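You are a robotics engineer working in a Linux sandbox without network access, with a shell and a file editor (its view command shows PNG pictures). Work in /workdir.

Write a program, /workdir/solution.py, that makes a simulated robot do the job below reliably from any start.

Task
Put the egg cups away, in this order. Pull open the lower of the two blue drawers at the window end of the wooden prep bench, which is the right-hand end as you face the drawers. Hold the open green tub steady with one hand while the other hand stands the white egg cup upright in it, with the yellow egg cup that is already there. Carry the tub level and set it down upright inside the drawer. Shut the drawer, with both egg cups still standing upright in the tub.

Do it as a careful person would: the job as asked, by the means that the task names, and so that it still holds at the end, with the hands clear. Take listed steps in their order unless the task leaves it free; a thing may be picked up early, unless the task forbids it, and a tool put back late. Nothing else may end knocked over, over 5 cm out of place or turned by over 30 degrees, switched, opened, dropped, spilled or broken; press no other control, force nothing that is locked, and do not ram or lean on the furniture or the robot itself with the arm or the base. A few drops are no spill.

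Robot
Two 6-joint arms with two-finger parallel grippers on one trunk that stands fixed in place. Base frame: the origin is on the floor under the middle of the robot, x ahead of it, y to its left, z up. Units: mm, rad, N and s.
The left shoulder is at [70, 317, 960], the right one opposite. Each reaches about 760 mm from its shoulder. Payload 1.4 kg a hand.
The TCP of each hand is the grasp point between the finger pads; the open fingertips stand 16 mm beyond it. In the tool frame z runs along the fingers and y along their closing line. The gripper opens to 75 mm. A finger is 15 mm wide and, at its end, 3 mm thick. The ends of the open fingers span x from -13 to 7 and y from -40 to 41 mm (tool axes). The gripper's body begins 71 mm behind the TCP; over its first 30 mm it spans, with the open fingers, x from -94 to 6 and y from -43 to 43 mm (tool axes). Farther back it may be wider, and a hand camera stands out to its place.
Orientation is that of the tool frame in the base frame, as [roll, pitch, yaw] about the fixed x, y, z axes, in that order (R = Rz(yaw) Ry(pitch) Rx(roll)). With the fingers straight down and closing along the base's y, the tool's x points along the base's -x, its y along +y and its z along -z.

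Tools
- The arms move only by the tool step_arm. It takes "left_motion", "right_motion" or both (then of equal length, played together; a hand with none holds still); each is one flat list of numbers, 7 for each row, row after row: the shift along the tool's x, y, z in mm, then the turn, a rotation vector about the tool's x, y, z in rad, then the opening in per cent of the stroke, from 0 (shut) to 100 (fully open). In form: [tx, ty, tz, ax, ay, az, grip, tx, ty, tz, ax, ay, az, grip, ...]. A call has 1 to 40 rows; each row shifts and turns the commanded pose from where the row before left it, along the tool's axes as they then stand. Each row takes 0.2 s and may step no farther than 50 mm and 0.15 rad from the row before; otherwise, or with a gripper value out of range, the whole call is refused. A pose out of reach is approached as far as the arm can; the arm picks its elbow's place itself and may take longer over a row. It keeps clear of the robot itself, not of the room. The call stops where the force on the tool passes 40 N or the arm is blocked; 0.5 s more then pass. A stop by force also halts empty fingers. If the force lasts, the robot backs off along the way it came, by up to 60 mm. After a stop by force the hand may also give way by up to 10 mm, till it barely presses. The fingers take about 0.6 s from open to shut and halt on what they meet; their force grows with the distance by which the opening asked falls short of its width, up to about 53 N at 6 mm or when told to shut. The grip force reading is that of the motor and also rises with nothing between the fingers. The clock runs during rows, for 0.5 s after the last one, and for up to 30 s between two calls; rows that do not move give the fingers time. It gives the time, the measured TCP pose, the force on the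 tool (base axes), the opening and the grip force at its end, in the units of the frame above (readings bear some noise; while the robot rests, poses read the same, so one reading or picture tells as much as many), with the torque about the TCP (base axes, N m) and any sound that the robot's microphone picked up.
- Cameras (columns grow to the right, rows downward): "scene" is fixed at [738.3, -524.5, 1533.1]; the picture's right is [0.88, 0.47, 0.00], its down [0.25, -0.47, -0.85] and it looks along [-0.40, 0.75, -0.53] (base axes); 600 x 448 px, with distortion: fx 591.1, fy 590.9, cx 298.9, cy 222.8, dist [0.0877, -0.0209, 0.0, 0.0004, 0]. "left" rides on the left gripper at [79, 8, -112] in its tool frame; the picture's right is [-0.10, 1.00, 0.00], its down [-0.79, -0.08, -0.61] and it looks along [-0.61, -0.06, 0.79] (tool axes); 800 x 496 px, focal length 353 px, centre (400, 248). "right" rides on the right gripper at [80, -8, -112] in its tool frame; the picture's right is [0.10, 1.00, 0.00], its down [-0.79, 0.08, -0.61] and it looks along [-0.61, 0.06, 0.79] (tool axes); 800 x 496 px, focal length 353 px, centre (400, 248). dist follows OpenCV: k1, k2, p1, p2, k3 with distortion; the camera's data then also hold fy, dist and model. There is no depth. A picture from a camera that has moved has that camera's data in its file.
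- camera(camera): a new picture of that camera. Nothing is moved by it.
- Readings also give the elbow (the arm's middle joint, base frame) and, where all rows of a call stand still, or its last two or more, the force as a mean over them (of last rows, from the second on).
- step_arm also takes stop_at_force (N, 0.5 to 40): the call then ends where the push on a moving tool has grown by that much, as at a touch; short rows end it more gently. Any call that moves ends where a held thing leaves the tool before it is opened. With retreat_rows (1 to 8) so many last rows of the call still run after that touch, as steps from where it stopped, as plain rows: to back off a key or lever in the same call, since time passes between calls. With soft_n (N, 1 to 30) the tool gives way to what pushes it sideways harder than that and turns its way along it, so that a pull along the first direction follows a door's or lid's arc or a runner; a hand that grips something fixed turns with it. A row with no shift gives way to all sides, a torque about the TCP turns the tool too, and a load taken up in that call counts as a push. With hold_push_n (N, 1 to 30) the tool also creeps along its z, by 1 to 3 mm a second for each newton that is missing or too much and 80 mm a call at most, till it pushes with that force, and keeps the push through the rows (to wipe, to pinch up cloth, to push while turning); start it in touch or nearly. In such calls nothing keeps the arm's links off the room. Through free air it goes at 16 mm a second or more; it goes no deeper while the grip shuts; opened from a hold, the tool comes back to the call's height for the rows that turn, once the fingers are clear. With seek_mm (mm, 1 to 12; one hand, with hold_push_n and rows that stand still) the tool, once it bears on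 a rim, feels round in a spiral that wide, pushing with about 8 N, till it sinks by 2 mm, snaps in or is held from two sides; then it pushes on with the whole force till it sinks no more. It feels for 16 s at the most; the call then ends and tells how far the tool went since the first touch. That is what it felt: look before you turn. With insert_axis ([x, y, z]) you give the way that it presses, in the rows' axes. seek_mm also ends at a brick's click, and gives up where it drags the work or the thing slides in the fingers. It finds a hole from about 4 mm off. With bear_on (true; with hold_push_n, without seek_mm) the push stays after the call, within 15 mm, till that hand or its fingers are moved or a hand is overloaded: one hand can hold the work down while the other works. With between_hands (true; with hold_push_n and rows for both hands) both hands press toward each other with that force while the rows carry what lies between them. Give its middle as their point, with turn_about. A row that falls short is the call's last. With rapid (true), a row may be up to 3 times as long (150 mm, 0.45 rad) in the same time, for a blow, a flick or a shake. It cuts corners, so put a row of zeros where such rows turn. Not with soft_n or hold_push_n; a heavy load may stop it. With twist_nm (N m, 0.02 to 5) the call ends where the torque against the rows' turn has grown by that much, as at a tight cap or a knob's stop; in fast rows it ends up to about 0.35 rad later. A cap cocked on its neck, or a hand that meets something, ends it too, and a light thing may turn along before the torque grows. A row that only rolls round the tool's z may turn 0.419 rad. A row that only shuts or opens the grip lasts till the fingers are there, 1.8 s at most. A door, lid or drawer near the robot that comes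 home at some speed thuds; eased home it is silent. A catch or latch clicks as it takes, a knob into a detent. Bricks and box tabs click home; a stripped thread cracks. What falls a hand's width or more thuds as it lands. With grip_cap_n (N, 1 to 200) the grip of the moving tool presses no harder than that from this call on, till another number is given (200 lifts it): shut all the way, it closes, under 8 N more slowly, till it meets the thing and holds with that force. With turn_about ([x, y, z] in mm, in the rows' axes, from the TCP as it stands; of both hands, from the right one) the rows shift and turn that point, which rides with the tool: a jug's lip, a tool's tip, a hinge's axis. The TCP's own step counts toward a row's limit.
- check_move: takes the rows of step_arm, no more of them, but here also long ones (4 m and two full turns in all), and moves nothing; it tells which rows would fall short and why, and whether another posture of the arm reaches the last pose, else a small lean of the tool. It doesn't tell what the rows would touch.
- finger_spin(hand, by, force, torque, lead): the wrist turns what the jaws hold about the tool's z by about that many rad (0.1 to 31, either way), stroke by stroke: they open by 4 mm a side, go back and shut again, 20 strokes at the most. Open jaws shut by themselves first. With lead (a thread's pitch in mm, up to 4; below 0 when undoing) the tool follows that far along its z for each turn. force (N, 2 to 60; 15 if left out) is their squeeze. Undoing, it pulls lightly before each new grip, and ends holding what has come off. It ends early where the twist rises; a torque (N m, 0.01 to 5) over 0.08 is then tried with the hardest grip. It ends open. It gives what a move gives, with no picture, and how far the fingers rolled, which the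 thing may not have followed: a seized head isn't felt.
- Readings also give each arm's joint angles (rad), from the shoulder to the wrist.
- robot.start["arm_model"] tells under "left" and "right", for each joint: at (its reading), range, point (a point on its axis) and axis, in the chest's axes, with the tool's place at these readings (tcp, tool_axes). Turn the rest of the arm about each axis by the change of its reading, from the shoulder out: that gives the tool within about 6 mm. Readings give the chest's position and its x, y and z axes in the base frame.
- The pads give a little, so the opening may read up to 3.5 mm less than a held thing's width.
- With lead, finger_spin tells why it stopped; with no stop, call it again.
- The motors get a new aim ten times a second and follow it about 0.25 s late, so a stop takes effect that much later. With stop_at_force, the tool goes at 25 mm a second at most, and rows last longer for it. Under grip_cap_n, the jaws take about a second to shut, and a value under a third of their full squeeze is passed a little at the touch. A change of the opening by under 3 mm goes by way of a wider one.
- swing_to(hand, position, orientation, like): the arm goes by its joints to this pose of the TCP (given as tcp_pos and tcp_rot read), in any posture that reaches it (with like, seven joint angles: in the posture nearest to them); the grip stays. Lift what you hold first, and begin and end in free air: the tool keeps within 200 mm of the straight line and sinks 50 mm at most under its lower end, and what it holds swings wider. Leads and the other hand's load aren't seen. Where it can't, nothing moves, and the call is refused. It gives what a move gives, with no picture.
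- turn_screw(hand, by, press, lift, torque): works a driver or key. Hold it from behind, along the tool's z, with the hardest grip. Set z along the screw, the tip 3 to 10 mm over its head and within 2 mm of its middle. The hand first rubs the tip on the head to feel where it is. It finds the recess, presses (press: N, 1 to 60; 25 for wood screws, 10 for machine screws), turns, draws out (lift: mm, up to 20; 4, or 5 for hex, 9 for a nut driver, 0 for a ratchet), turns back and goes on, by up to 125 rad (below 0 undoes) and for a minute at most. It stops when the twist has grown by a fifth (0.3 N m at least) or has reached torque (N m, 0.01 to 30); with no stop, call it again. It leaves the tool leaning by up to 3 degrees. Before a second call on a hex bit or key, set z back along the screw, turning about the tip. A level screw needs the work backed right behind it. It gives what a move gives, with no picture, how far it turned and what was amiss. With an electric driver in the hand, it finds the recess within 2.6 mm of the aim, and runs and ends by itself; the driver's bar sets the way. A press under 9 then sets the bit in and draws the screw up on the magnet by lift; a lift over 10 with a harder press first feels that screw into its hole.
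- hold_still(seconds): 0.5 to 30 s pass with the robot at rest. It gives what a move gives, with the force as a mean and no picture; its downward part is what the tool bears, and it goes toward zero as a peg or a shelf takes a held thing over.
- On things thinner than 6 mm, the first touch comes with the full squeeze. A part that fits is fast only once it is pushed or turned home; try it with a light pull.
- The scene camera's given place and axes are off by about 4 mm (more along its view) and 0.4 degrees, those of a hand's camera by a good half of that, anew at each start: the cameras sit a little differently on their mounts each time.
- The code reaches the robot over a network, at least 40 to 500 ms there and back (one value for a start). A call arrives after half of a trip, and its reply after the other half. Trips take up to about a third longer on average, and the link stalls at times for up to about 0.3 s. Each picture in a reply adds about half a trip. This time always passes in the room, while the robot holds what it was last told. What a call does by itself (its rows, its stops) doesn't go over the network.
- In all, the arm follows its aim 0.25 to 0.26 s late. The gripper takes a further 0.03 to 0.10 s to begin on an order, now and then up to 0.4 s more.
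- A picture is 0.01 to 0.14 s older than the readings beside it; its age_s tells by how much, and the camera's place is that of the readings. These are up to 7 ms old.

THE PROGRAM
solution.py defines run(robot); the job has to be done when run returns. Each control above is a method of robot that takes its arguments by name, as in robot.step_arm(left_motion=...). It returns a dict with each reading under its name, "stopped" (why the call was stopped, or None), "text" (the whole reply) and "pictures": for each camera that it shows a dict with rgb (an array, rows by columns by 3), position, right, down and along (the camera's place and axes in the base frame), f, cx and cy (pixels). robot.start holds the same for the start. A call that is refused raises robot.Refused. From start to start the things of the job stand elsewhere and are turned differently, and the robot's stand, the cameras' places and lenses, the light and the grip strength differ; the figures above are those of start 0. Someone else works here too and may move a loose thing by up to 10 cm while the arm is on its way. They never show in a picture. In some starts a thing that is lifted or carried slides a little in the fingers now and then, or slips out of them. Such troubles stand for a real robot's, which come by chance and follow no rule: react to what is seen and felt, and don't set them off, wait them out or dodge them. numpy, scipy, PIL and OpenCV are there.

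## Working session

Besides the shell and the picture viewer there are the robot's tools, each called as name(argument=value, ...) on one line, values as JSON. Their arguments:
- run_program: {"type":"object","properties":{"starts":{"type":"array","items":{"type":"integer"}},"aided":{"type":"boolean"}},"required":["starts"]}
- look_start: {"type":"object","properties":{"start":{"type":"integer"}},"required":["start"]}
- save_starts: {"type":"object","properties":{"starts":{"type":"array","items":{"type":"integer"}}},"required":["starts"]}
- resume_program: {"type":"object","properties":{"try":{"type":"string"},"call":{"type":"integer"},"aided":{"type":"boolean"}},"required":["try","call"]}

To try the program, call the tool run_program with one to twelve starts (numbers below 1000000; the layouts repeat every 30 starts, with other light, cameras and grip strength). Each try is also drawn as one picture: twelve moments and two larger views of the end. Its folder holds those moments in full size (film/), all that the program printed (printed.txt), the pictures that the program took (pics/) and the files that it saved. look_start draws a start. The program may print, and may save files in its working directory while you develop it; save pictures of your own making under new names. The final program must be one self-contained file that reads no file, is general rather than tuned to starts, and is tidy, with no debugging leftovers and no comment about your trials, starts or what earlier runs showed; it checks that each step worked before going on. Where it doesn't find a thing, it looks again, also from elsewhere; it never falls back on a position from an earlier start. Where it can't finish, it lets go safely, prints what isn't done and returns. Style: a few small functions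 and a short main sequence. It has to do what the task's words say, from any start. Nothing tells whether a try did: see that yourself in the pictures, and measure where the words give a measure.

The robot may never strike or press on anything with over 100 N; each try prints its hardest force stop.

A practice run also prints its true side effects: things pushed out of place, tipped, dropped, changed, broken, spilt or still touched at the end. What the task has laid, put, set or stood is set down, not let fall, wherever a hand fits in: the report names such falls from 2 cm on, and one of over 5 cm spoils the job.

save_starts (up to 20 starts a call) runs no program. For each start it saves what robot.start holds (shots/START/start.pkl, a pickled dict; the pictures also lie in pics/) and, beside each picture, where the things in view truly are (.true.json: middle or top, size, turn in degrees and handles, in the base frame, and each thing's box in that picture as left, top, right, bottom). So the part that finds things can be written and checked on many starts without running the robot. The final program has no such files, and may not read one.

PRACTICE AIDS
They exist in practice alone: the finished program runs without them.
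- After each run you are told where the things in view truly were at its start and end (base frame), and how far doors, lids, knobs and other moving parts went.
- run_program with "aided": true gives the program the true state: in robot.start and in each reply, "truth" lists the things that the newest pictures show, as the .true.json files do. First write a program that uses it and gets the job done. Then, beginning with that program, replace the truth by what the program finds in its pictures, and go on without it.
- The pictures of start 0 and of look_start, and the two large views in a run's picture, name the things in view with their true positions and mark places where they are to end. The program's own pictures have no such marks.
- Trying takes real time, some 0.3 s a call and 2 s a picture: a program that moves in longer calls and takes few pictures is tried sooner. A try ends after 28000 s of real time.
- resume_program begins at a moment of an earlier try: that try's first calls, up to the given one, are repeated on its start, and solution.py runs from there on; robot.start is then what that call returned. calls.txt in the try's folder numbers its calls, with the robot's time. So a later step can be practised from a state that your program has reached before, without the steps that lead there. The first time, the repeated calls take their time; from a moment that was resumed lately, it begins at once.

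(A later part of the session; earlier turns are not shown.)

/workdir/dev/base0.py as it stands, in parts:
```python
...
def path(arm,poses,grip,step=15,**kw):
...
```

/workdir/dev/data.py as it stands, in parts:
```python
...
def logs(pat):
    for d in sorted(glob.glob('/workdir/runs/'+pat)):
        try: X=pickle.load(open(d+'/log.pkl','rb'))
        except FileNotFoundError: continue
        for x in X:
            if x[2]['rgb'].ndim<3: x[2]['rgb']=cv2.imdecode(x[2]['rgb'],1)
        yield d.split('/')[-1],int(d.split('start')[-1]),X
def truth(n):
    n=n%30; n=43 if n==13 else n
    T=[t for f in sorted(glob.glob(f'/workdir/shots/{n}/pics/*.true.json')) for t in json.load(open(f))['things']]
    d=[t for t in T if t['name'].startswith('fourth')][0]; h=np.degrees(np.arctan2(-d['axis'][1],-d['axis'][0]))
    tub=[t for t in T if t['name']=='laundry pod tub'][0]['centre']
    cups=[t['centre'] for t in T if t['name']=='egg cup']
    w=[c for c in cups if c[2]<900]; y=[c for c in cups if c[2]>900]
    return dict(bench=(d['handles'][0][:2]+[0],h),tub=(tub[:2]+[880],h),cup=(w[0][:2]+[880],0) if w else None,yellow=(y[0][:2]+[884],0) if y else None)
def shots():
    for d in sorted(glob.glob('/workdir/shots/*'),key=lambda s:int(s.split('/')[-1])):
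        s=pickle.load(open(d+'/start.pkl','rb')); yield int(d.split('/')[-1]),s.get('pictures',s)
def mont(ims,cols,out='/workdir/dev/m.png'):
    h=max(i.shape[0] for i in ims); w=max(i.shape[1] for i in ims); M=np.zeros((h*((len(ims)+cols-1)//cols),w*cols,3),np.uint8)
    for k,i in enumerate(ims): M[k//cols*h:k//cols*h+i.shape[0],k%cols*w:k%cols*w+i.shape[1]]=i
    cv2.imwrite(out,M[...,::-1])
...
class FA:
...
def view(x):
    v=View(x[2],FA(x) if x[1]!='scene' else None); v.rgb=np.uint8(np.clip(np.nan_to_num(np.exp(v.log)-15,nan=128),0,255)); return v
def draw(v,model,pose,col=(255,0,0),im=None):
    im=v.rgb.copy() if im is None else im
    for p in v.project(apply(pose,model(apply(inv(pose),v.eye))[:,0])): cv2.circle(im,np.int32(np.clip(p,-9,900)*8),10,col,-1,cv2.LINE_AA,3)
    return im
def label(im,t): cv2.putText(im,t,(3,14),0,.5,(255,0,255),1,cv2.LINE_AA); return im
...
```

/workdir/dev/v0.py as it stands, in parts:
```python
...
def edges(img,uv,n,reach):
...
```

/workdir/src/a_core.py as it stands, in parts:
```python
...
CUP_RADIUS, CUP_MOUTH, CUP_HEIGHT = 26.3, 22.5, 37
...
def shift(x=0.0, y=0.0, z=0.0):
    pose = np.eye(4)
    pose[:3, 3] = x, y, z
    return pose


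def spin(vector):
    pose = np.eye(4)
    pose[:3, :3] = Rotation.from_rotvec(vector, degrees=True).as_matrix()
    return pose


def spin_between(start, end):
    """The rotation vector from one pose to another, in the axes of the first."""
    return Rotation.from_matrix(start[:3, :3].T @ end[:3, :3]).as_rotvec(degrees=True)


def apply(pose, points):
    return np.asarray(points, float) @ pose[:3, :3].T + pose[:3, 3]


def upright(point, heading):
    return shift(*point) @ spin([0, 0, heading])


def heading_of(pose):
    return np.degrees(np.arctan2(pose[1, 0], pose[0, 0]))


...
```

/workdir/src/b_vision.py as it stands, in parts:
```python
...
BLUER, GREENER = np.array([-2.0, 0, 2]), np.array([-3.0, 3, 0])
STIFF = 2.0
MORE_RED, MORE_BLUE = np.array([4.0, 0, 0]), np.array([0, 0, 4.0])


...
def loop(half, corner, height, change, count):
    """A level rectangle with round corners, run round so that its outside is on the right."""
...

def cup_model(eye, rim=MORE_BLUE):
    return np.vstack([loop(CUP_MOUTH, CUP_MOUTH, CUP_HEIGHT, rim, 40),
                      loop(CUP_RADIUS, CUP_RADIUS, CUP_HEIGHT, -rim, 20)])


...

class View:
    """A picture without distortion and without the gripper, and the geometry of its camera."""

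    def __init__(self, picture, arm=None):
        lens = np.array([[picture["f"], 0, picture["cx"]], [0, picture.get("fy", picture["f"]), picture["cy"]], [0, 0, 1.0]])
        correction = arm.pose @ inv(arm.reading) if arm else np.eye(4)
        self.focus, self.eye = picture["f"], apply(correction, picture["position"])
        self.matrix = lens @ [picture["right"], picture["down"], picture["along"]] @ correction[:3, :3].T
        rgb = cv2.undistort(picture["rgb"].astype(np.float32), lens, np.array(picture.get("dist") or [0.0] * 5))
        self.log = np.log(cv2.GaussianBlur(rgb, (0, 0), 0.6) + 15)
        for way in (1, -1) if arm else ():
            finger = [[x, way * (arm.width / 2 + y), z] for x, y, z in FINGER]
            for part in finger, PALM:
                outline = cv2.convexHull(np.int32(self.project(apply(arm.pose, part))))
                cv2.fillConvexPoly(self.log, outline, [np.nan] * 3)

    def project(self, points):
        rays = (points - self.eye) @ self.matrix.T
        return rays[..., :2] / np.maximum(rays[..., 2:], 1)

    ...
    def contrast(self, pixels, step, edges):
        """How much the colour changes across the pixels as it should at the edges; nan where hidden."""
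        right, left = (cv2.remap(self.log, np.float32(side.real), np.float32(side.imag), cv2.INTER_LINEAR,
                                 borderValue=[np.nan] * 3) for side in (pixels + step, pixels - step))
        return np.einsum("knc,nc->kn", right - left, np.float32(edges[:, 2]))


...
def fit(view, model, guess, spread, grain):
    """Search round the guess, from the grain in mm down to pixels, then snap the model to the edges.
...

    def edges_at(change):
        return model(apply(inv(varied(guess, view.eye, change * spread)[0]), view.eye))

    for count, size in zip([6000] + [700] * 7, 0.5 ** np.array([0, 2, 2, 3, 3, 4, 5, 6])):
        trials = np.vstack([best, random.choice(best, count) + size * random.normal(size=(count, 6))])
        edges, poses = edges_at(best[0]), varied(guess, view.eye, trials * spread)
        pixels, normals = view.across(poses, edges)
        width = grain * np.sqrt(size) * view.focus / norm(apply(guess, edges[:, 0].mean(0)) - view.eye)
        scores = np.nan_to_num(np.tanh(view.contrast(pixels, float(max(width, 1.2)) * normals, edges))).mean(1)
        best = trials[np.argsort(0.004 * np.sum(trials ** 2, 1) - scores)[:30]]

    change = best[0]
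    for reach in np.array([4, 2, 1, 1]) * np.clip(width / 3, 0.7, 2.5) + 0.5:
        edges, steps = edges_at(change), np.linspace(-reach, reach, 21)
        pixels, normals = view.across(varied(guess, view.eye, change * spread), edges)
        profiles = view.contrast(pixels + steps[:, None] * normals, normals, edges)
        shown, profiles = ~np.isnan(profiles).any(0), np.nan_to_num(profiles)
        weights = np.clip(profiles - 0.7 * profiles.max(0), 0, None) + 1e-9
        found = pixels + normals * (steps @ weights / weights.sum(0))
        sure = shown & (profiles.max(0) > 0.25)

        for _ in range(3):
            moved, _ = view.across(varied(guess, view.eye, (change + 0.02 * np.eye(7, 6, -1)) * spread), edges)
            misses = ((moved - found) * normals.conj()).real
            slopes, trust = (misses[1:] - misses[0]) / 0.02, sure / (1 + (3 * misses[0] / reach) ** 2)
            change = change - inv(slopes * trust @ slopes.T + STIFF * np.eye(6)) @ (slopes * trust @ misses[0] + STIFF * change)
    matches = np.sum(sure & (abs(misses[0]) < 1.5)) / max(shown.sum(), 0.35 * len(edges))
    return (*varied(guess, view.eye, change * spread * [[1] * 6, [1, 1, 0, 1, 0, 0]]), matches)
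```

View /workdir/dev/m.png

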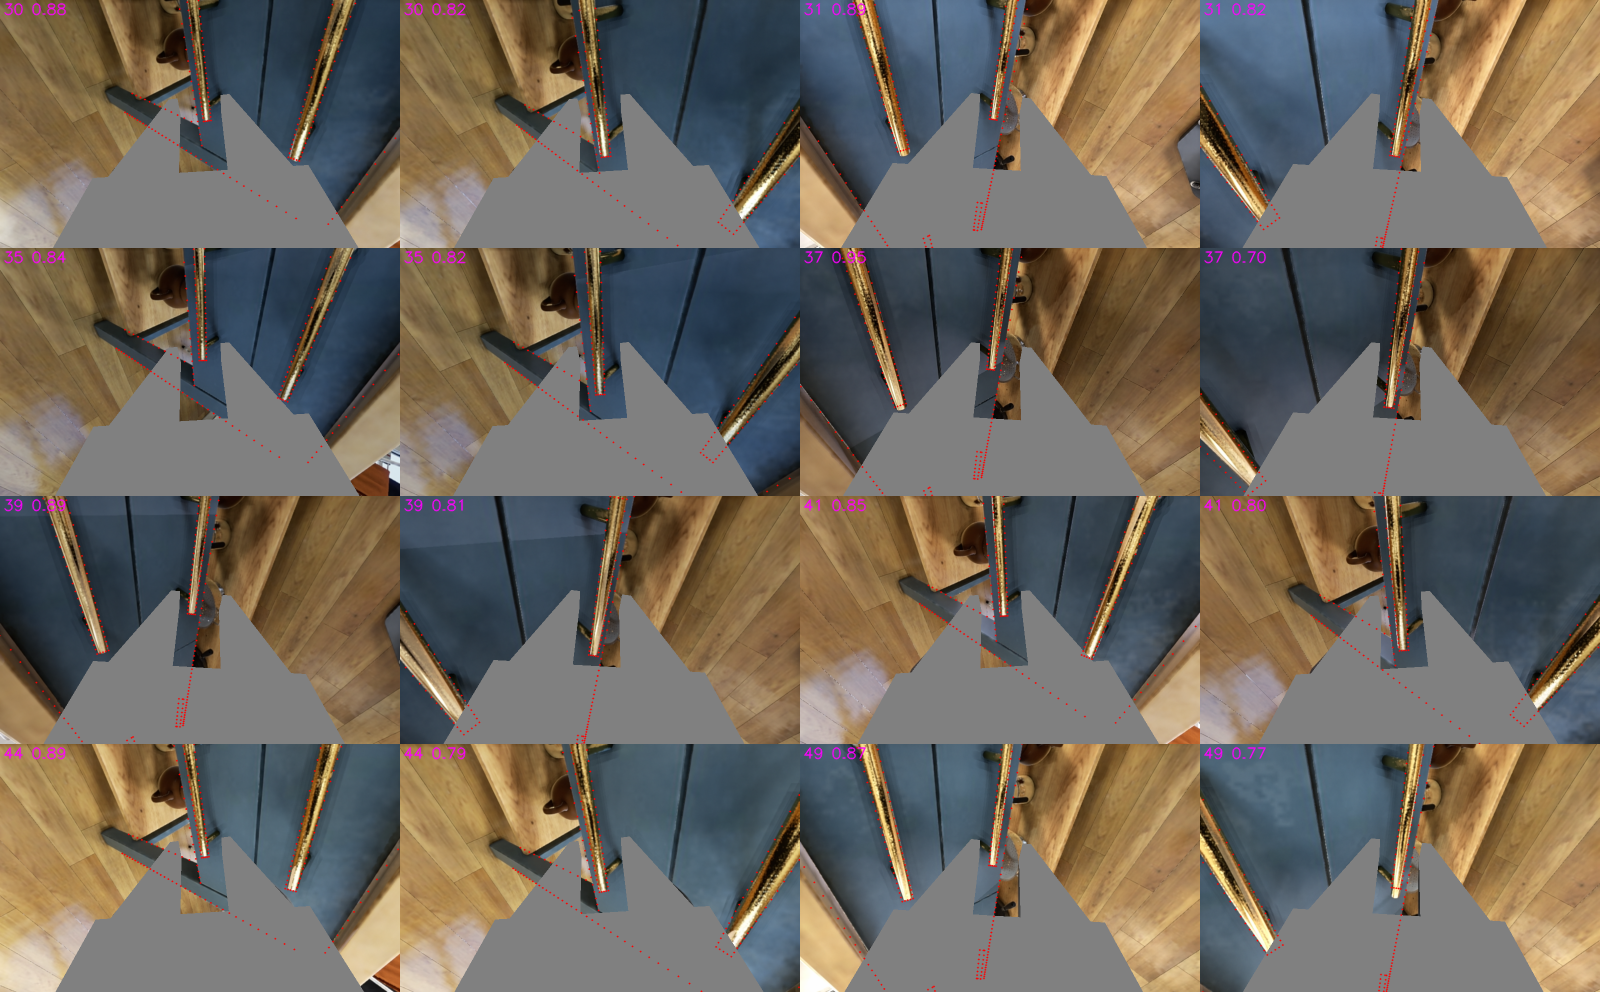

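```bash
cd /workdir && cat > dev/z4.py <<'EOF'
import sys,time; sys.path[:0]=['dev']
from data import *
S=[(n,(0,'scene',p['scene'])) for n,p in shots()]+[(n,X[0]) for d,n,X in logs('008*')]
rng=np.random.default_rng(1); ims=[]
for n,x in S:
    T=truth(n); B=upright(*T['bench']); v=view(x); o='%2d'%n
    s,l,q=fit(v,tub_model,B@shift(120,-30,880)@spin([0,0,3]),[80,100,2,8,.3,.3],14); e=(l-upright(*T['tub']))[:2,3]
    im=draw(v,tub_model,s)
    o+=' tub q %.2f %s %.1f'%(q,e,heading_of(l)-T['tub'][1])+(' BAD' if norm(e)>15 else '')
    s,l,q=fit(v,cup_model,B@shift(140,240,880),[90,130,2,1,.2,.2],7); e=l[:2,3]-T['cup'][0][:2] if T['cup'] else np.array([99,99])
    o+=' | cup q %.2f %s'%(q,e)+(' BAD' if norm(e)>15 else '')
    draw(v,cup_model,s,im=im)
    if 'BAD' in o: ims.append(label(im,str(n)))
    print(o)
mont(ims,3)
EOF
python dev/z4.py
```

```text
Traceback (most recent call last):
  File "/workdir/dev/z4.py", line 6, in <module>
    T=truth(n); B=upright(*T['bench']); v=view(x); o='%2d'%n
                                          ~~~~^^^
  File "/workdir/dev/data.py", line 33, in view
    v=View(x[2],FA(x) if x[1]!='scene' else None); v.rgb=np.uint8(np.clip(np.nan_to_num(np.exp(v.log)-15,nan=128),0,255)); return v
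  File "<string>", line 257, in __init__
ValueError: The truth value of an array with more than one element is ambiguous. Use a.any() or a.all()
```

```bash
cd /workdir && sed -i 's/np.array(picture.get("dist") or \[0.0\] \* 5)/np.float64(picture.get("dist", [0] * 5))/' src/b_vision.py && python dev/z4.py
```

```text
 0 tub q 0.96 [-4.8 14.6] -0.1 BAD | cup q 0.72 [  38.8 -234.9] BAD
 1 tub q 0.69 [-11.4  15.6] 1.6 BAD | cup q 0.73 [294.4 -36.8] BAD
 2 tub q 0.83 [6.4 8.8] -0.2 | cup q 0.82 [ 7.2 13.1]
 3 tub q 0.99 [ 4.7 -6.8] 0.1 | cup q 1.00 [-2.6  1.8]
 4 tub q 0.89 [24.3 -5.8] 0.1 BAD | cup q 1.00 [17.3  2.8] BAD
 5 tub q 0.95 [-2.5  9.3] -0.4 | cup q 0.90 [-0.9 -1.3]
 6 tub q 0.98 [ 10.6 -16.6] 0.1 BAD | cup q 0.97 [ 2.9 -6.1]
 7 tub q 1.00 [  2.  -20.3] -1.5 BAD | cup q 0.72 [301.9 -24.6] BAD
 8 tub q 0.99 [8.9 6.7] 0.0 | cup q 0.70 [   0.2 -342.5] BAD
 9 tub q 0.82 [ 16.6 -26.6] -0.3 BAD | cup q 0.83 [10.2 -6.5]
10 tub q 1.00 [  0.1 -13.8] -0.9 | cup q 1.00 [ 0.7 -7.1]
11 tub q 0.93 [3.8 8.1] 0.2 | cup q 0.73 [1.9 3.1]
12 tub q 0.87 [ 3.3 12.3] -0.5 | cup q 0.77 [-1.2  6.3]
14 tub q 1.00 [-7.9  1.2] 0.7 | cup q 0.97 [-8.1  0.8]
15 tub q 0.79 [-2.8 22.3] -0.2 BAD | cup q 0.77 [212.8 -11.2] BAD
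16 tub q 0.84 [ 1.7 22.6] 1.5 BAD | cup q 0.73 [206.7 176.9] BAD
17 tub q 0.68 [ 2.2 12.9] -0.3 | cup q 0.85 [-63.4 156.8] BAD
18 tub q 0.92 [ 8.6 24.1] -0.2 BAD | cup q 0.72 [ -24.1 -280.7] BAD
19 tub q 0.65 [7.  5.3] 1.0 | cup q 0.70 [-261.4  211.6] BAD
20 tub q 0.92 [3.7 7.2] -0.5 | cup q 0.92 [-0.1 -3.7]
21 tub q 0.99 [ 10.6 -18.6] 0.1 BAD | cup q 0.98 [  6.6 -12.1]
22 tub q 0.91 [11.   9.1] -0.4 | cup q 0.90 [ 6.3 -3.5]
23 tub q 1.00 [ 1.4 -7.6] -0.1 | cup q 0.60 [  49.9 -216. ] BAD
24 tub q 1.00 [15.6 -9.1] -0.2 BAD | cup q 1.00 [9.  1.4]
25 tub q 0.76 [ 8.1 16.3] -0.0 BAD | cup q 0.77 [219.5 -81.4] BAD
26 tub q 0.94 [ 7.4 20.9] -0.3 BAD | cup q 0.77 [ 8.8 12.3] BAD
27 tub q 0.97 [ 4.8 27.5] -0.5 BAD | cup q 0.75 [  69.2 -190.7] BAD
28 tub q 0.99 [ 0.6 -8. ] -0.5 | cup q 1.00 [-1.   1.4]
29 tub q 1.00 [12.8  6.5] -0.0 | cup q 0.63 [11.3  2.9]
43 tub q 0.94 [-1.   4.6] 0.5 | cup q 0.83 [ 2.8 -9.2]
30 tub q 0.96 [-5.1  8.5] -0.1 | cup q 0.83 [ -8.8 -12. ]
31 tub q 0.99 [-0.7 13.6] -0.2 | cup q 0.68 [  48.8 -293.5] BAD
35 tub q 0.99 [-1.6  9.3] -0.5 | cup q 0.72 [  78.8 -200.1] BAD
37 tub q 1.00 [ -9.2 -11.8] -0.0 | cup q 0.98 [-7.  -6.3]
39 tub q 1.00 [-8.1 -8.3] -0.3 | cup q 1.00 [-3.1  0.8]
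41 tub q 0.94 [ 3.9 12.1] -0.4 | cup q 0.73 [5.4 4.2]
44 tub q 0.96 [-6.8 15. ] 0.2 BAD | cup q 0.70 [  11.6 -158.1] BAD
49 tub q 1.00 [6.1 0.3] 0.2 | cup q 0.82 [ -0.2 -18.4] BAD
51 tub q 0.72 [ 1.4 -4.2] -1.2 | cup q 0.73 [174.4  52.7] BAD
52 tub q 1.00 [ -0.4 -11.7] -0.1 | cup q 0.90 [ 1.6 -8. ]
56 tub q 1.00 [-3.6 51.3] 0.3 BAD | cup q 0.75 [ 82.5 170. ] BAD
59 tub q 0.99 [ 8.6 13. ] -0.0 BAD | cup q 0.72 [  33.1 -242.9] BAD
```

```bash
cd /workdir && cat > dev/z5.py <<'EOF'
import sys,time; sys.path[:0]=['dev']
from data import *
ims=[]
for d,n,X in logs('008*'):
    T=truth(n); o=str(n)
    for i in(5,6):
        B=upright(*T['tub']); v=view(X[i]); P=FA(X[i]).pose
        seen,lev,q=fit(v,tub_model,B@shift(25,-25)@spin([0,0,4]),[40,40,7,8,2.5,2.5],14)
        e=apply(B@inv(seen),P[:3,3])-P[:3,3]; im=draw(v,tub_model,seen)
        y,_,qy=fit(v,yellow_model,seen@shift(z=4),[20,35,1,1,.01,.01],7); draw(v,yellow_model,y,im=im)
        o+=' | %.2f %s %s y %.2f %s'%(q,e,spin_between(B,seen),qy,(inv(seen)@y)[:3,3])
        ims.append(label(cv2.resize(im[:240],None,fx=.5,fy=.5,interpolation=cv2.INTER_AREA),'%d %.2f'%(n,q)))
    print(o); o='     cup'
    for i in(7,8):
        B=upright(*T['cup']); v=view(X[i]); P=FA(X[i]).pose
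        seen,lev,q=fit(v,cup_model,B@shift(25,-25),[40,40,7,1,1.5,1.5],7)
        e=apply(B@inv(seen),P[:3,3])-P[:3,3]; im=draw(v,cup_model,seen)
        o+=' | %.2f %s %s'%(q,e,spin_between(B,seen))
        ims.append(label(cv2.resize(im[:240],None,fx=.5,fy=.5,interpolation=cv2.INTER_AREA),'%d %.2f'%(n,q)))
    print(o)
mont(ims,4)
EOF
python dev/z5.py
```

```text
30 | 1.00 [-3.7 -6.2 -0.1] [ 0.4 -0.8 -0.7] y 0.87 [ 13.3 -25.7   4.5] | 0.73 [ -9.8 -13.6   1.1] [-0.4  1.3 -1.9] y 0.57 [ 11.  -25.9   4.3]
     cup | 0.75 [-26.3 -27.6  -4.8] [ 0.7 -0.3  0. ] | 0.70 [-5.2 -9.6  1.4] [-0.9  0.2 -0. ]
31 | 0.95 [-2.4 -2.5 -0.6] [ 1.1  0.1 -2. ] y 0.98 [ 12.5 -26.8   5.1] | 0.68 [-23.5  -1.6   3.3] [2.7 3.8 1.2] y 0.62 [  6.2 -25.7   5.9]
     cup | 0.88 [-0.5  0.6 -0.3] [ 0.2 -0.2 -0. ] | 0.63 [-7.4  1.5  6. ] [-0.8  0.9 -0. ]
35 | 1.00 [-6.8 -0.4 10.8] [ 3.   2.7 -0.7] y 0.87 [ 12.  -24.1   6.2] | 0.99 [-4.4  1.8  9.7] [ 3.   2.4 -0.7] y 0.80 [ 11.6 -22.6   6.5]
     cup | 0.95 [1.1 6.5 8.6] [-0.4  1.  -0. ] | 0.72 [-3.9  6.1  8.7] [-0.4  1.7 -0. ]
37 | 1.00 [-9.6  0.4 -2.2] [ 1.5 -0.   0.5] y 0.97 [ 12.1 -24.9   4.9] | 0.92 [ 2.3 -1.  -4.7] [ 0.5 -1.1 -1.4] y 0.15 [10.4 22.2  3.7]
     cup | 0.92 [ -7.9   3.1 -13.2] [-0.1 -2.3  0. ] | 0.68 [-10.1   4.7  -1.5] [-1.2  0.1 -0. ]
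39 | 0.97 [ 1.3 -1.3 -1. ] [ 0.6 -0.5 -0.9] y 0.88 [ 14.5 -24.8   4.5] | 0.69 [-23.8  -1.8   2.5] [2.3 4.3 2.9] y 0.60 [  6.3 -25.5   5.7]
     cup | 0.90 [-5.1 -2.2  0.6] [ 0.2 -0.2 -0. ] | 0.75 [-6.7  5.4  4.4] [-0.2  0.9 -0. ]
41 | 1.00 [-3.6 -6.3  6. ] [ 1.8  1.1 -1.7] y 0.70 [ 12.1 -25.7   5.4] | 0.83 [-17.8 -18.7   7.2] [ 0.9  5.3 -4.2] y 0.52 [  6.9 -25.8   5. ]
     cup | 0.93 [5.1 0.7 1.2] [ 0.4  0.2 -0. ] | 0.67 [-3.  -0.1  6.8] [-1.3  0.1 -0. ]
44 | 1.00 [-1.1  3.2  4.6] [-0.5  1.4  2.7] y 0.85 [ 14.  -25.8   4.5] | 0.77 [-13.8 -12.2   8.5] [-2.2  4.7 -0.2] y 0.52 [ 10.3 -26.3   4. ]
     cup | 0.81 [4.6 6.4 1.2] [-0.3  0.1 -0. ] | 0.60 [2.4 5.2 1.8] [-0.8  0.1 -0. ]
49 | 0.97 [-6.4  3.1  1.7] [ 1.2  0.7 -0.2] y 0.97 [ 11.6 -26.9   5.3] | 0.91 [-6.4  3.2  0.2] [ 1.2  0.6 -0.3] y 0.80 [ 12.8 -26.1   5.3]
     cup | 0.82 [-28.2  15.6  -2.3] [-0.7 -0.2 -0. ] | 0.82 [-25.8  14.2  -2.1] [-0.3 -0.1  0. ]
51 | 0.96 [-10.4  -0.8   9.1] [-0.1  2.6  0.5] y 0.92 [ 12.  -26.4   5. ] | 0.95 [-3.8 -4.2  4.3] [-0.7  1.1 -0.3] y 0.92 [ 13.7 -25.6   4.9]
     cup | 0.68 [-97.5  53.6  -1. ] [ 0.5 -0.1 -0. ] | 0.62 [ 2.3 -5.3  6.9] [ 0.3  1.3 -0. ]
52 | 0.88 [-5.1 -5.1 -2.5] [ 2.1 -0.8 -1.8] y 0.88 [ 12.1 -27.5   5.3] | 0.70 [-24.8  -3.7   1.5] [3.7 2.7 1.3] y 0.58 [  5.7 -26.1   6.2]
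     cup | 0.45 [-83.   -8.6 -11.3] [ 0.5 -2.3  0. ] | 0.67 [-11.7   5.6   3.6] [ 0.4  0.8 -0. ]
56 | 1.00 [ 1.4  8.2 11.2] [ 3.5  3.1 -0.4] y 0.85 [ 13.2 -24.4   6.4] | 0.85 [-13.4  -5.6  13.4] [ 2.1  7.3 -2.5] y 0.60 [  7.1 -23.7   6.1]
     cup | 0.47 [-49.1 -45.7  -4.8] [ 0.9 -0.5  0. ] | 0.72 [-2.3 15.4 10.8] [-0.7  2.3 -0. ]
59 | 1.00 [-11.5  -0.5   0.5] [-0.4  0.6  2.2] y 0.79 [ 13.1 -25.7   4.5] | 0.99 [-1.1 -3.  -2.4] [-1.3 -0.4  0.9] y 0.85 [ 14.1 -25.5   4.5]
     cup | 0.60 [ 15.9 147.8 -16.3] [-1.7 -1.6  0. ] | 0.52 [-20.7   6.5  15.4] [ 1.1  1.7 -0. ]
```

View /workdir/dev/m.png

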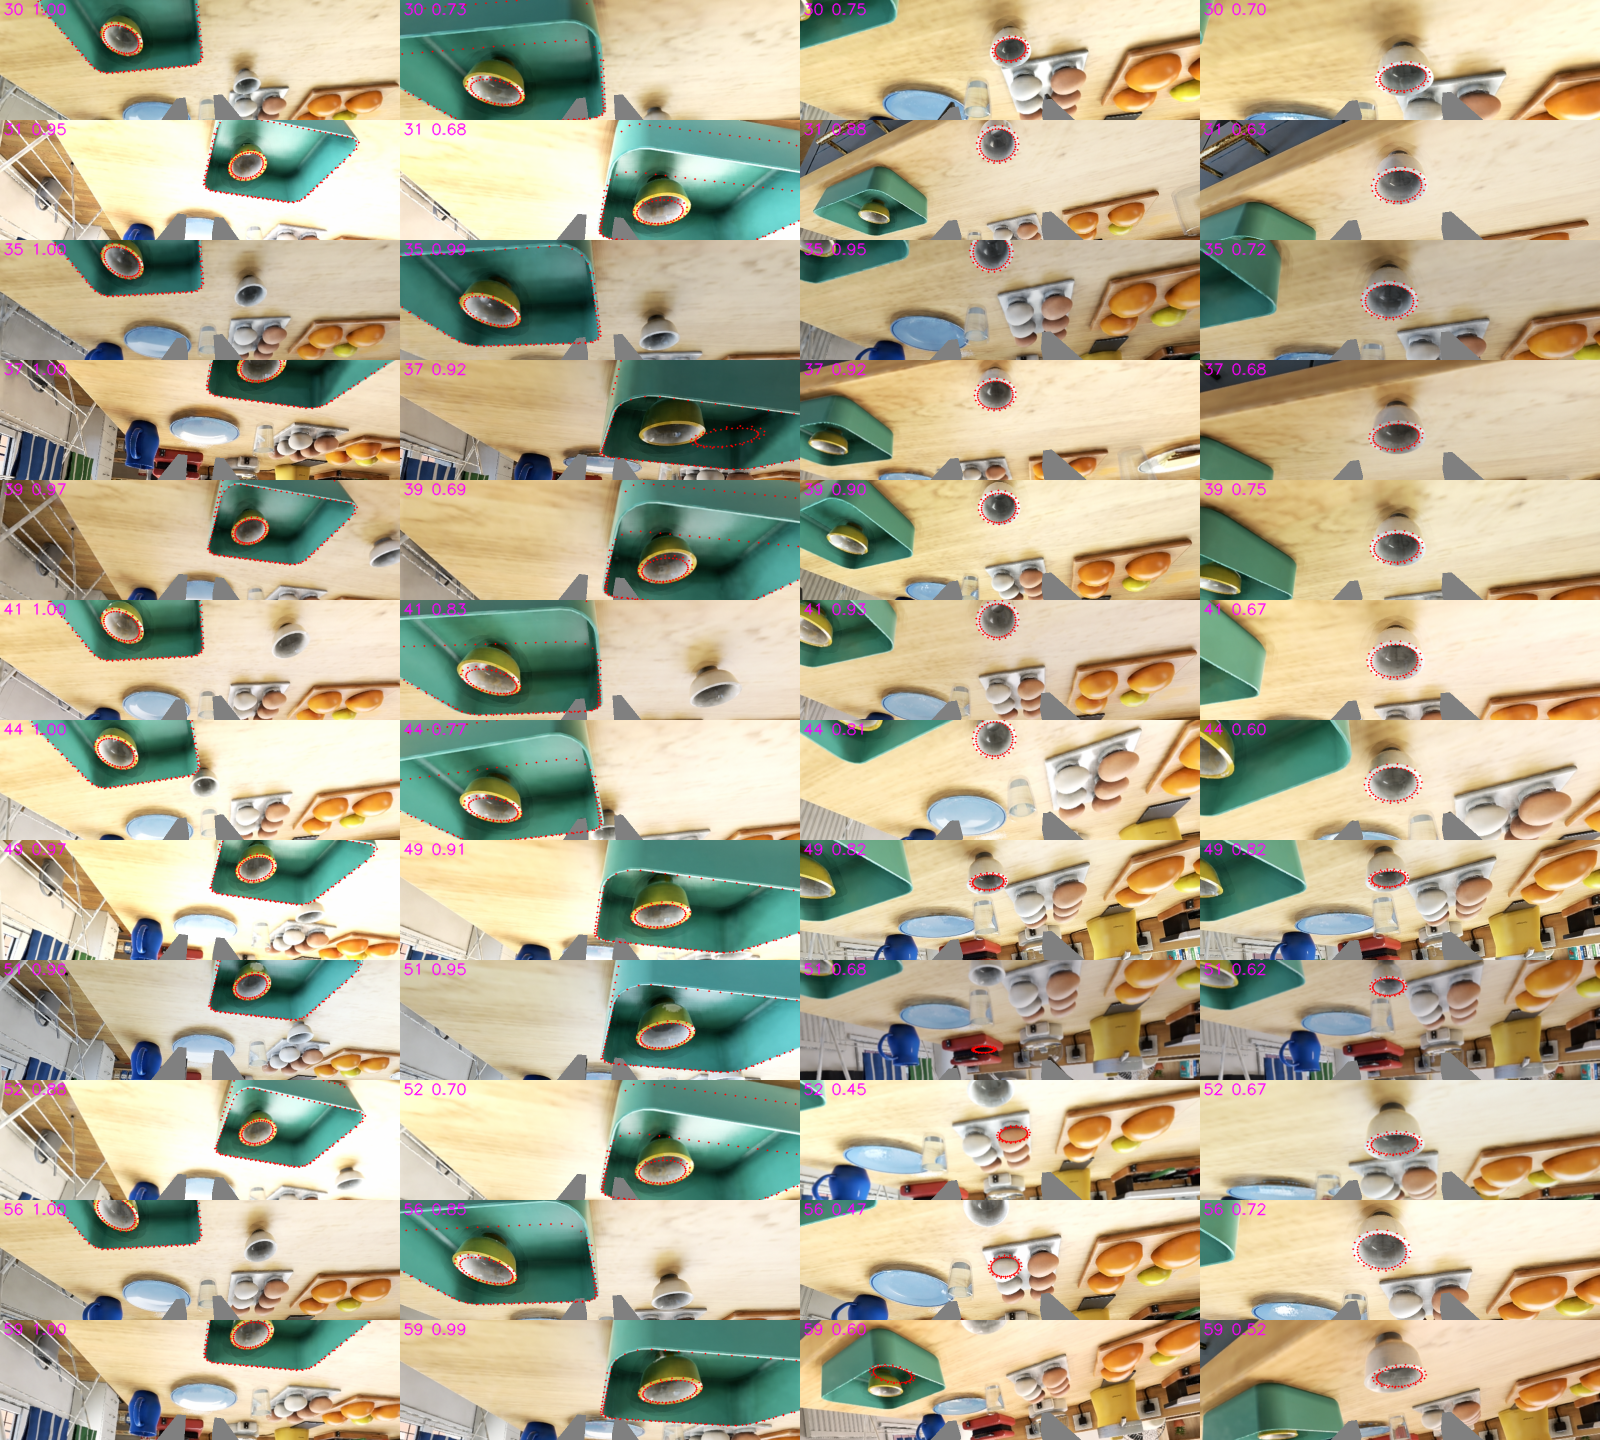

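```bash
cd /workdir && cat > dev/z6.py <<'EOF'
import sys,time; sys.path[:0]=['dev']
from data import *
ims=[]
for d,n,X in logs('008*'):
    T=truth(n)
    for i in(7,8):
        if (n,i) not in[(31,7),(39,7),(41,7),(44,7),(35,8),(37,8),(52,8),(59,8)]: continue
        B=upright(*T['cup']); v=view(X[i]); P=FA(X[i]).pose
        m=lambda e:loop(22.5,22.5,37,MORE_BLUE,60)
        seen,lev,q=fit(v,m,B,[6,6,5,1,1.5,1.5],5)
        # rectified top view of the rim plane
        g=np.linspace(-45,45,380); Y,Xx=np.meshgrid(-g,-g); uv=v.project(apply(seen,np.stack([Xx,Y,0*Y+37],-1))).astype(np.float32)
        im=cv2.remap(X[i][2]['rgb'],uv,None,cv2.INTER_CUBIC)
        for r in(22.5,26.3):
            for t in np.linspace(0,6.283,36,endpoint=False): cv2.circle(im,(int(190+r*380/90*np.cos(t)),int(190+r*380/90*np.sin(t))),1,(255,0,0),-1)
        ims.append(label(im,'%d %.2f %s'%(n,q,(seen-B)[:3,3])))
mont(ims,4)
EOF
python dev/z6.py
```

```text
(no output)
```

View /workdir/dev/m.png

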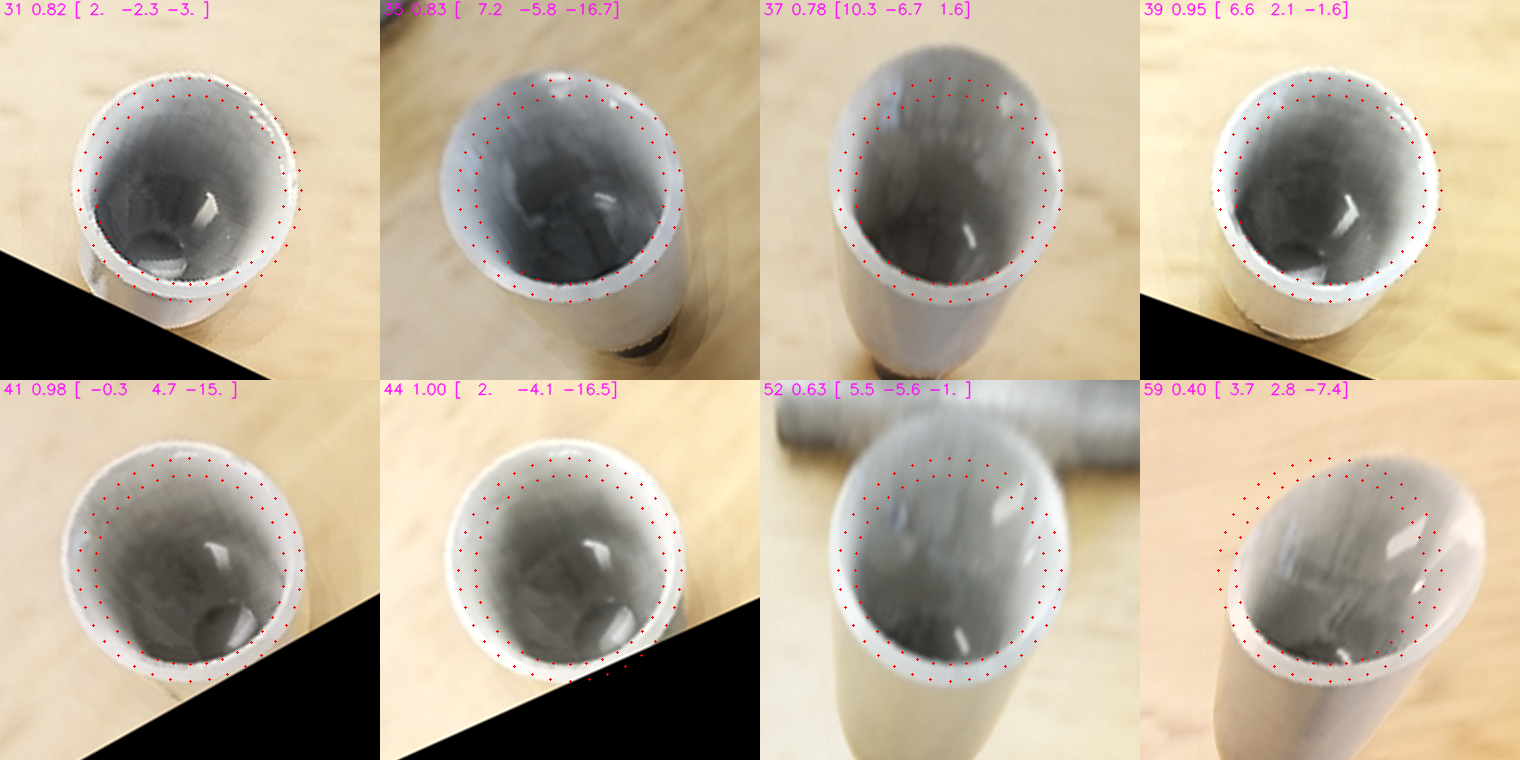

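```bash
cd /workdir && python - <<'EOF'
s=open('src/b_vision.py').read()
a=s.index('def cup_model('); b=s.index('class View')
s=s[:a]+'''def cup_model(eye, ground=TO_WOOD):
    mouth = loop(CUP_MOUTH, CUP_MOUTH, CUP_HEIGHT - 0.5, MORE_BLUE * 0.6 if ground is TO_WOOD else MORE_RED * 0.6, 70)
    toward = mouth[:, 0, :2] @ eye[:2] / norm(eye[:2]) > 0.25 * CUP_MOUTH
    return np.vstack([mouth[toward], loop(CUP_RADIUS, CUP_RADIUS, CUP_HEIGHT - 1, ground, 44)])


def cup_in_tub_model(eye):
    return cup_model(eye, -MORE_RED)


'''+s[b:]
s=s.replace("STIFF = 2.0\n","STIFF = 2.0\nTO_WOOD = np.array([5.0, 0, -3.5])\n")
s=s.replace('''        width = grain * np.sqrt(size) * view.focus / norm(apply(guess, edges[:, 0].mean(0)) - view.eye)
        scores = np.nan_to_num(np.tanh(view.contrast(pixels, float(max(width, 1.2)) * normals, edges))).mean(1)
''','''        scale = view.focus / norm(apply(poses[0], edges[:, 0].mean(0)) - view.eye)
        width = float(max(grain * size ** 0.6 * scale, 1.2))
        scores = np.nan_to_num(np.tanh(view.contrast(pixels, width * normals, edges))).mean(1)
''')
s=s.replace("pixels + steps[:, None] * normals, normals, edges)","pixels + steps[:, None] * normals, max(1, 0.6 * scale) * normals, edges)")
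s=s.replace("(abs(misses[0]) < 1.5)","(abs(misses[0]) < max(1.5, 1.2 * scale))")
open('src/b_vision.py','w').write(s)
EOF
cat > dev/z7.py <<'EOF'
import sys,time; sys.path[:0]=['dev']
from data import *
ims=[]
for d,n,X in logs('008*'):
    T=truth(n); o=str(n); Bn=upright(*T['bench'])
    for i in(5,7,8):
        B=upright(*T['cup']); v=view(X[i]); P=FA(X[i]).pose
        seen,lev,q=fit(v,cup_model,B@shift(25,-25),[50,50,7,1,1.5,1.5],7)
        e=apply(B@inv(seen),P[:3,3])-P[:3,3]; im=draw(v,cup_model,seen)
        o+=' | %.2f %s'%(q,e)
        if i==5:
            st,_,qt=fit(v,tub_model,upright(*T['tub']),[20,20,7,4,2.5,2.5],14)
            y,_,qy=fit(v,cup_in_tub_model,st@shift(z=4),[20,35,5,1,.01,.01],7); draw(v,cup_in_tub_model,y,im=im)
            o+=' y %.2f %s'%(qy,(inv(st)@y)[:3,3])
        ims.append(label(cv2.resize(im[:240],None,fx=.6,fy=.6,interpolation=cv2.INTER_AREA),'%d %.2f'%(n,q)))
    print(o)
mont(ims,3)
EOF
python dev/z7.py; sed -i 's/\[80,100,2,8,.3,.3\]/[80,100,1,8,.01,.01]/; s/\[90,130,2,1,.2,.2\]/[70,110,1,1,.01,.01]/; s/norm(e)>15/norm(e)>25/g' dev/z4.py; python dev/z4.py | awk '{printf "%s%s", $0, (NR%2?"   ;;  ":"\n")}'; python dev/z7.py >/dev/null
```

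```text
30 | 0.85 [-17.6 -28.2   5.6] y 0.96 [  6.7 -19.9  14.7] | 0.60 [-31.  -31.5  -1.8] | 0.79 [ 4.1 -3.  -7.2]
31 | 0.48 [-20.7 184.5   0.1] y 0.99 [  8.8 -27.9  12. ] | 0.84 [-2.3 -0.7  0.1] | 0.82 [-2.2 -0.5  0.2]
35 | 0.89 [1.3 2.1 6. ] y 0.96 [  7.7 -20.1  13.7] | 0.98 [2.  6.5 6.8] | 0.92 [-3.3  6.7  6.8]
37 | 0.56 [-191.    50.2  -10.6] y 0.97 [  5.6 -28.8  11.1] | 0.92 [ -8.    3.3 -14.7] | 0.88 [-0.1  3.2 -8.6]
39 | 0.94 [-8.2 -1.6 -1. ] y 0.99 [  8.1 -28.5  13. ] | 0.97 [ 0.5 -0.9 -5.2] | 0.96 [ 2.1  4.5 -3.3]
41 | 0.78 [ 0.9  2.4 -3.1] y 0.93 [  6.3 -20.1  14.4] | 0.93 [ 4.5  0.9 -0.3] | 0.95 [ 1.8  4.3 -0.6]
44 | 0.65 [6.  3.4 2.5] y 0.91 [  8.3 -20.3  13.4] | 0.91 [ 5.1  5.7 -0.9] | 0.89 [2.8 4.8 0.8]
49 | 0.69 [ 8.2 11.9 -5.1] y 0.95 [  6.2 -28.7  12.7] | 0.86 [ -0.8   4.6 -15.2] | 0.77 [ -3.8   5.7 -12.6]
51 | 0.89 [-95.8 -60.8 -13.8] y 0.97 [  6.9 -28.6  12.2] | 0.86 [-73.   46.7  -6.3] | 0.66 [-0.9 -5.2  6.7]
52 | 0.60 [-36.  -30.2  -1.6] y 0.96 [  6.8 -29.6  14. ] | 0.55 [-108.5   60.4   -1.2] | 0.76 [ 6.2  1.9 -6.7]
56 | 0.95 [11.7  8.9  7.8] y 0.98 [ 10.2 -22.2  10.9] | 0.53 [-56.7 -51.6   1.1] | 0.93 [-1.1 16.   7.9]
59 | 0.56 [-149.2  -34.    -8.9] y 0.97 [  4.1 -28.3  13.2] | 0.67 [-11.2 186.5  -1.5] | 0.82 [ 2.8 -3.4  2. ]
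 0 tub q 0.96 [-6.  15.3] -0.2 | cup q 0.93 [-7.5 20.6]   ;;   1 tub q 0.69 [-13.2  12. ] 1.6 | cup q 0.80 [  31.2 -203.1] BAD
 2 tub q 0.83 [5.1 9.1] -0.2 | cup q 1.00 [ 6.7 14.3]   ;;   3 tub q 0.99 [-2.8  2.7] -0.0 | cup q 1.00 [-3.1  0.6]
 4 tub q 0.89 [20.8 -0.7] -0.0 | cup q 0.70 [ 108.2 -278.9] BAD   ;;   5 tub q 0.96 [-1.4 -2.1] -0.5 | cup q 1.00 [-1.2 -0.1]
 6 tub q 0.98 [ 3.2 -9.7] 0.1 | cup q 1.00 [ 3.2 -8. ]   ;;   7 tub q 1.00 [-0.2 -6.6] -1.2 | cup q 0.86 [  74.  -282.2] BAD
 8 tub q 1.00 [ 5.6 -3.7] 0.1 | cup q 0.88 [ 5.9 -3.6]   ;;   9 tub q 0.76 [11.9 -7.5] -0.6 | cup q 0.95 [  25.  -218.6] BAD
10 tub q 1.00 [-3.2 -9.5] -1.1 | cup q 1.00 [-0.5 -8.9]   ;;  11 tub q 0.93 [2.5 2.3] 0.2 | cup q 1.00 [2.4 3.9]
12 tub q 0.87 [-1.8  6.2] -0.5 | cup q 1.00 [-1.6  7.5]   ;;  14 tub q 1.00 [-8.  -1.1] 0.6 | cup q 1.00 [-9.5  1. ]
15 tub q 0.79 [-7.7 12.3] -0.2 | cup q 0.82 [ -16.7 -205.1] BAD   ;;  16 tub q 0.84 [-0.7 15.3] 1.3 | cup q 0.85 [-3.7 17.6]
17 tub q 0.67 [-0.1  7. ] -0.3 | cup q 0.93 [-0.9 10.1]   ;;  18 tub q 0.92 [ 7.7 24.3] -0.2 BAD | cup q 0.88 [ -19.1 -210.2] BAD
19 tub q 0.65 [7.4 5. ] 1.0 | cup q 0.78 [ -66.  -113.6] BAD   ;;  20 tub q 0.91 [ 0.9 -2.5] -0.6 | cup q 0.91 [ 1.9 -1.5]
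21 tub q 0.98 [  6.8 -15.4] 0.1 | cup q 1.00 [  8.4 -14.7]   ;;  22 tub q 0.86 [ 5.6 -1. ] -0.4 | cup q 0.97 [8.1 0.8]
23 tub q 1.00 [ 1.8 -3.1] -0.1 | cup q 1.00 [ 0.  -3.5]   ;;  24 tub q 0.99 [10.  -0.1] -0.2 | cup q 0.92 [8.3 0.1]
25 tub q 0.75 [3.7 6.1] 0.1 | cup q 0.86 [2.4 9.4]   ;;  26 tub q 0.94 [ 7.1 11.8] -0.4 | cup q 1.00 [ 6.6 15.1]
27 tub q 0.97 [ 6.6 13.1] -0.6 | cup q 0.89 [  63.  -176.4] BAD   ;;  28 tub q 0.99 [-2.2 -0.8] -0.6 | cup q 0.95 [-2.1 -0.2]
29 tub q 1.00 [10.9  0.8] -0.1 | cup q 0.92 [10.7  3.3]   ;;  43 tub q 0.94 [ 0.7 -5.3] 0.6 | cup q 1.00 [ 0.7 -6.2]
30 tub q 0.95 [-6.4 -7.3] -1.1 | cup q 1.00 [-259.9  -30.5] BAD   ;;  31 tub q 0.99 [-0.3 16. ] -0.3 | cup q 0.95 [-2.5 24.3]
35 tub q 0.98 [-1.3  3.9] -0.5 | cup q 0.92 [-1.9  7.7]   ;;  37 tub q 1.00 [-8.  -9.8] -0.0 | cup q 1.00 [-7.6 -7.4]
39 tub q 1.00 [-6.8  0.6] -0.3 | cup q 1.00 [-4.5 -0.9]   ;;  41 tub q 0.94 [4.1 4. ] -0.5 | cup q 1.00 [5.4 4.9]
44 tub q 0.96 [-4.7  5.8] 0.2 | cup q 0.70 [-12.5 -92.4] BAD   ;;  49 tub q 1.00 [ -0.  -14.2] 0.3 | cup q 0.99 [ -0.2 -17.8]
51 tub q 0.73 [-3.3  4.5] -1.3 | cup q 0.92 [ -95.7 -211.6] BAD   ;;  52 tub q 1.00 [  0.5 -12.3] -0.1 | cup q 0.99 [  0.5 -10.2]
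56 tub q 0.97 [-1.9 17.1] -1.4 | cup q 0.88 [  46.  -146.4] BAD   ;;  59 tub q 0.99 [4.1 4.6] 0.0 | cup q 0.93 [4. 6.]
```

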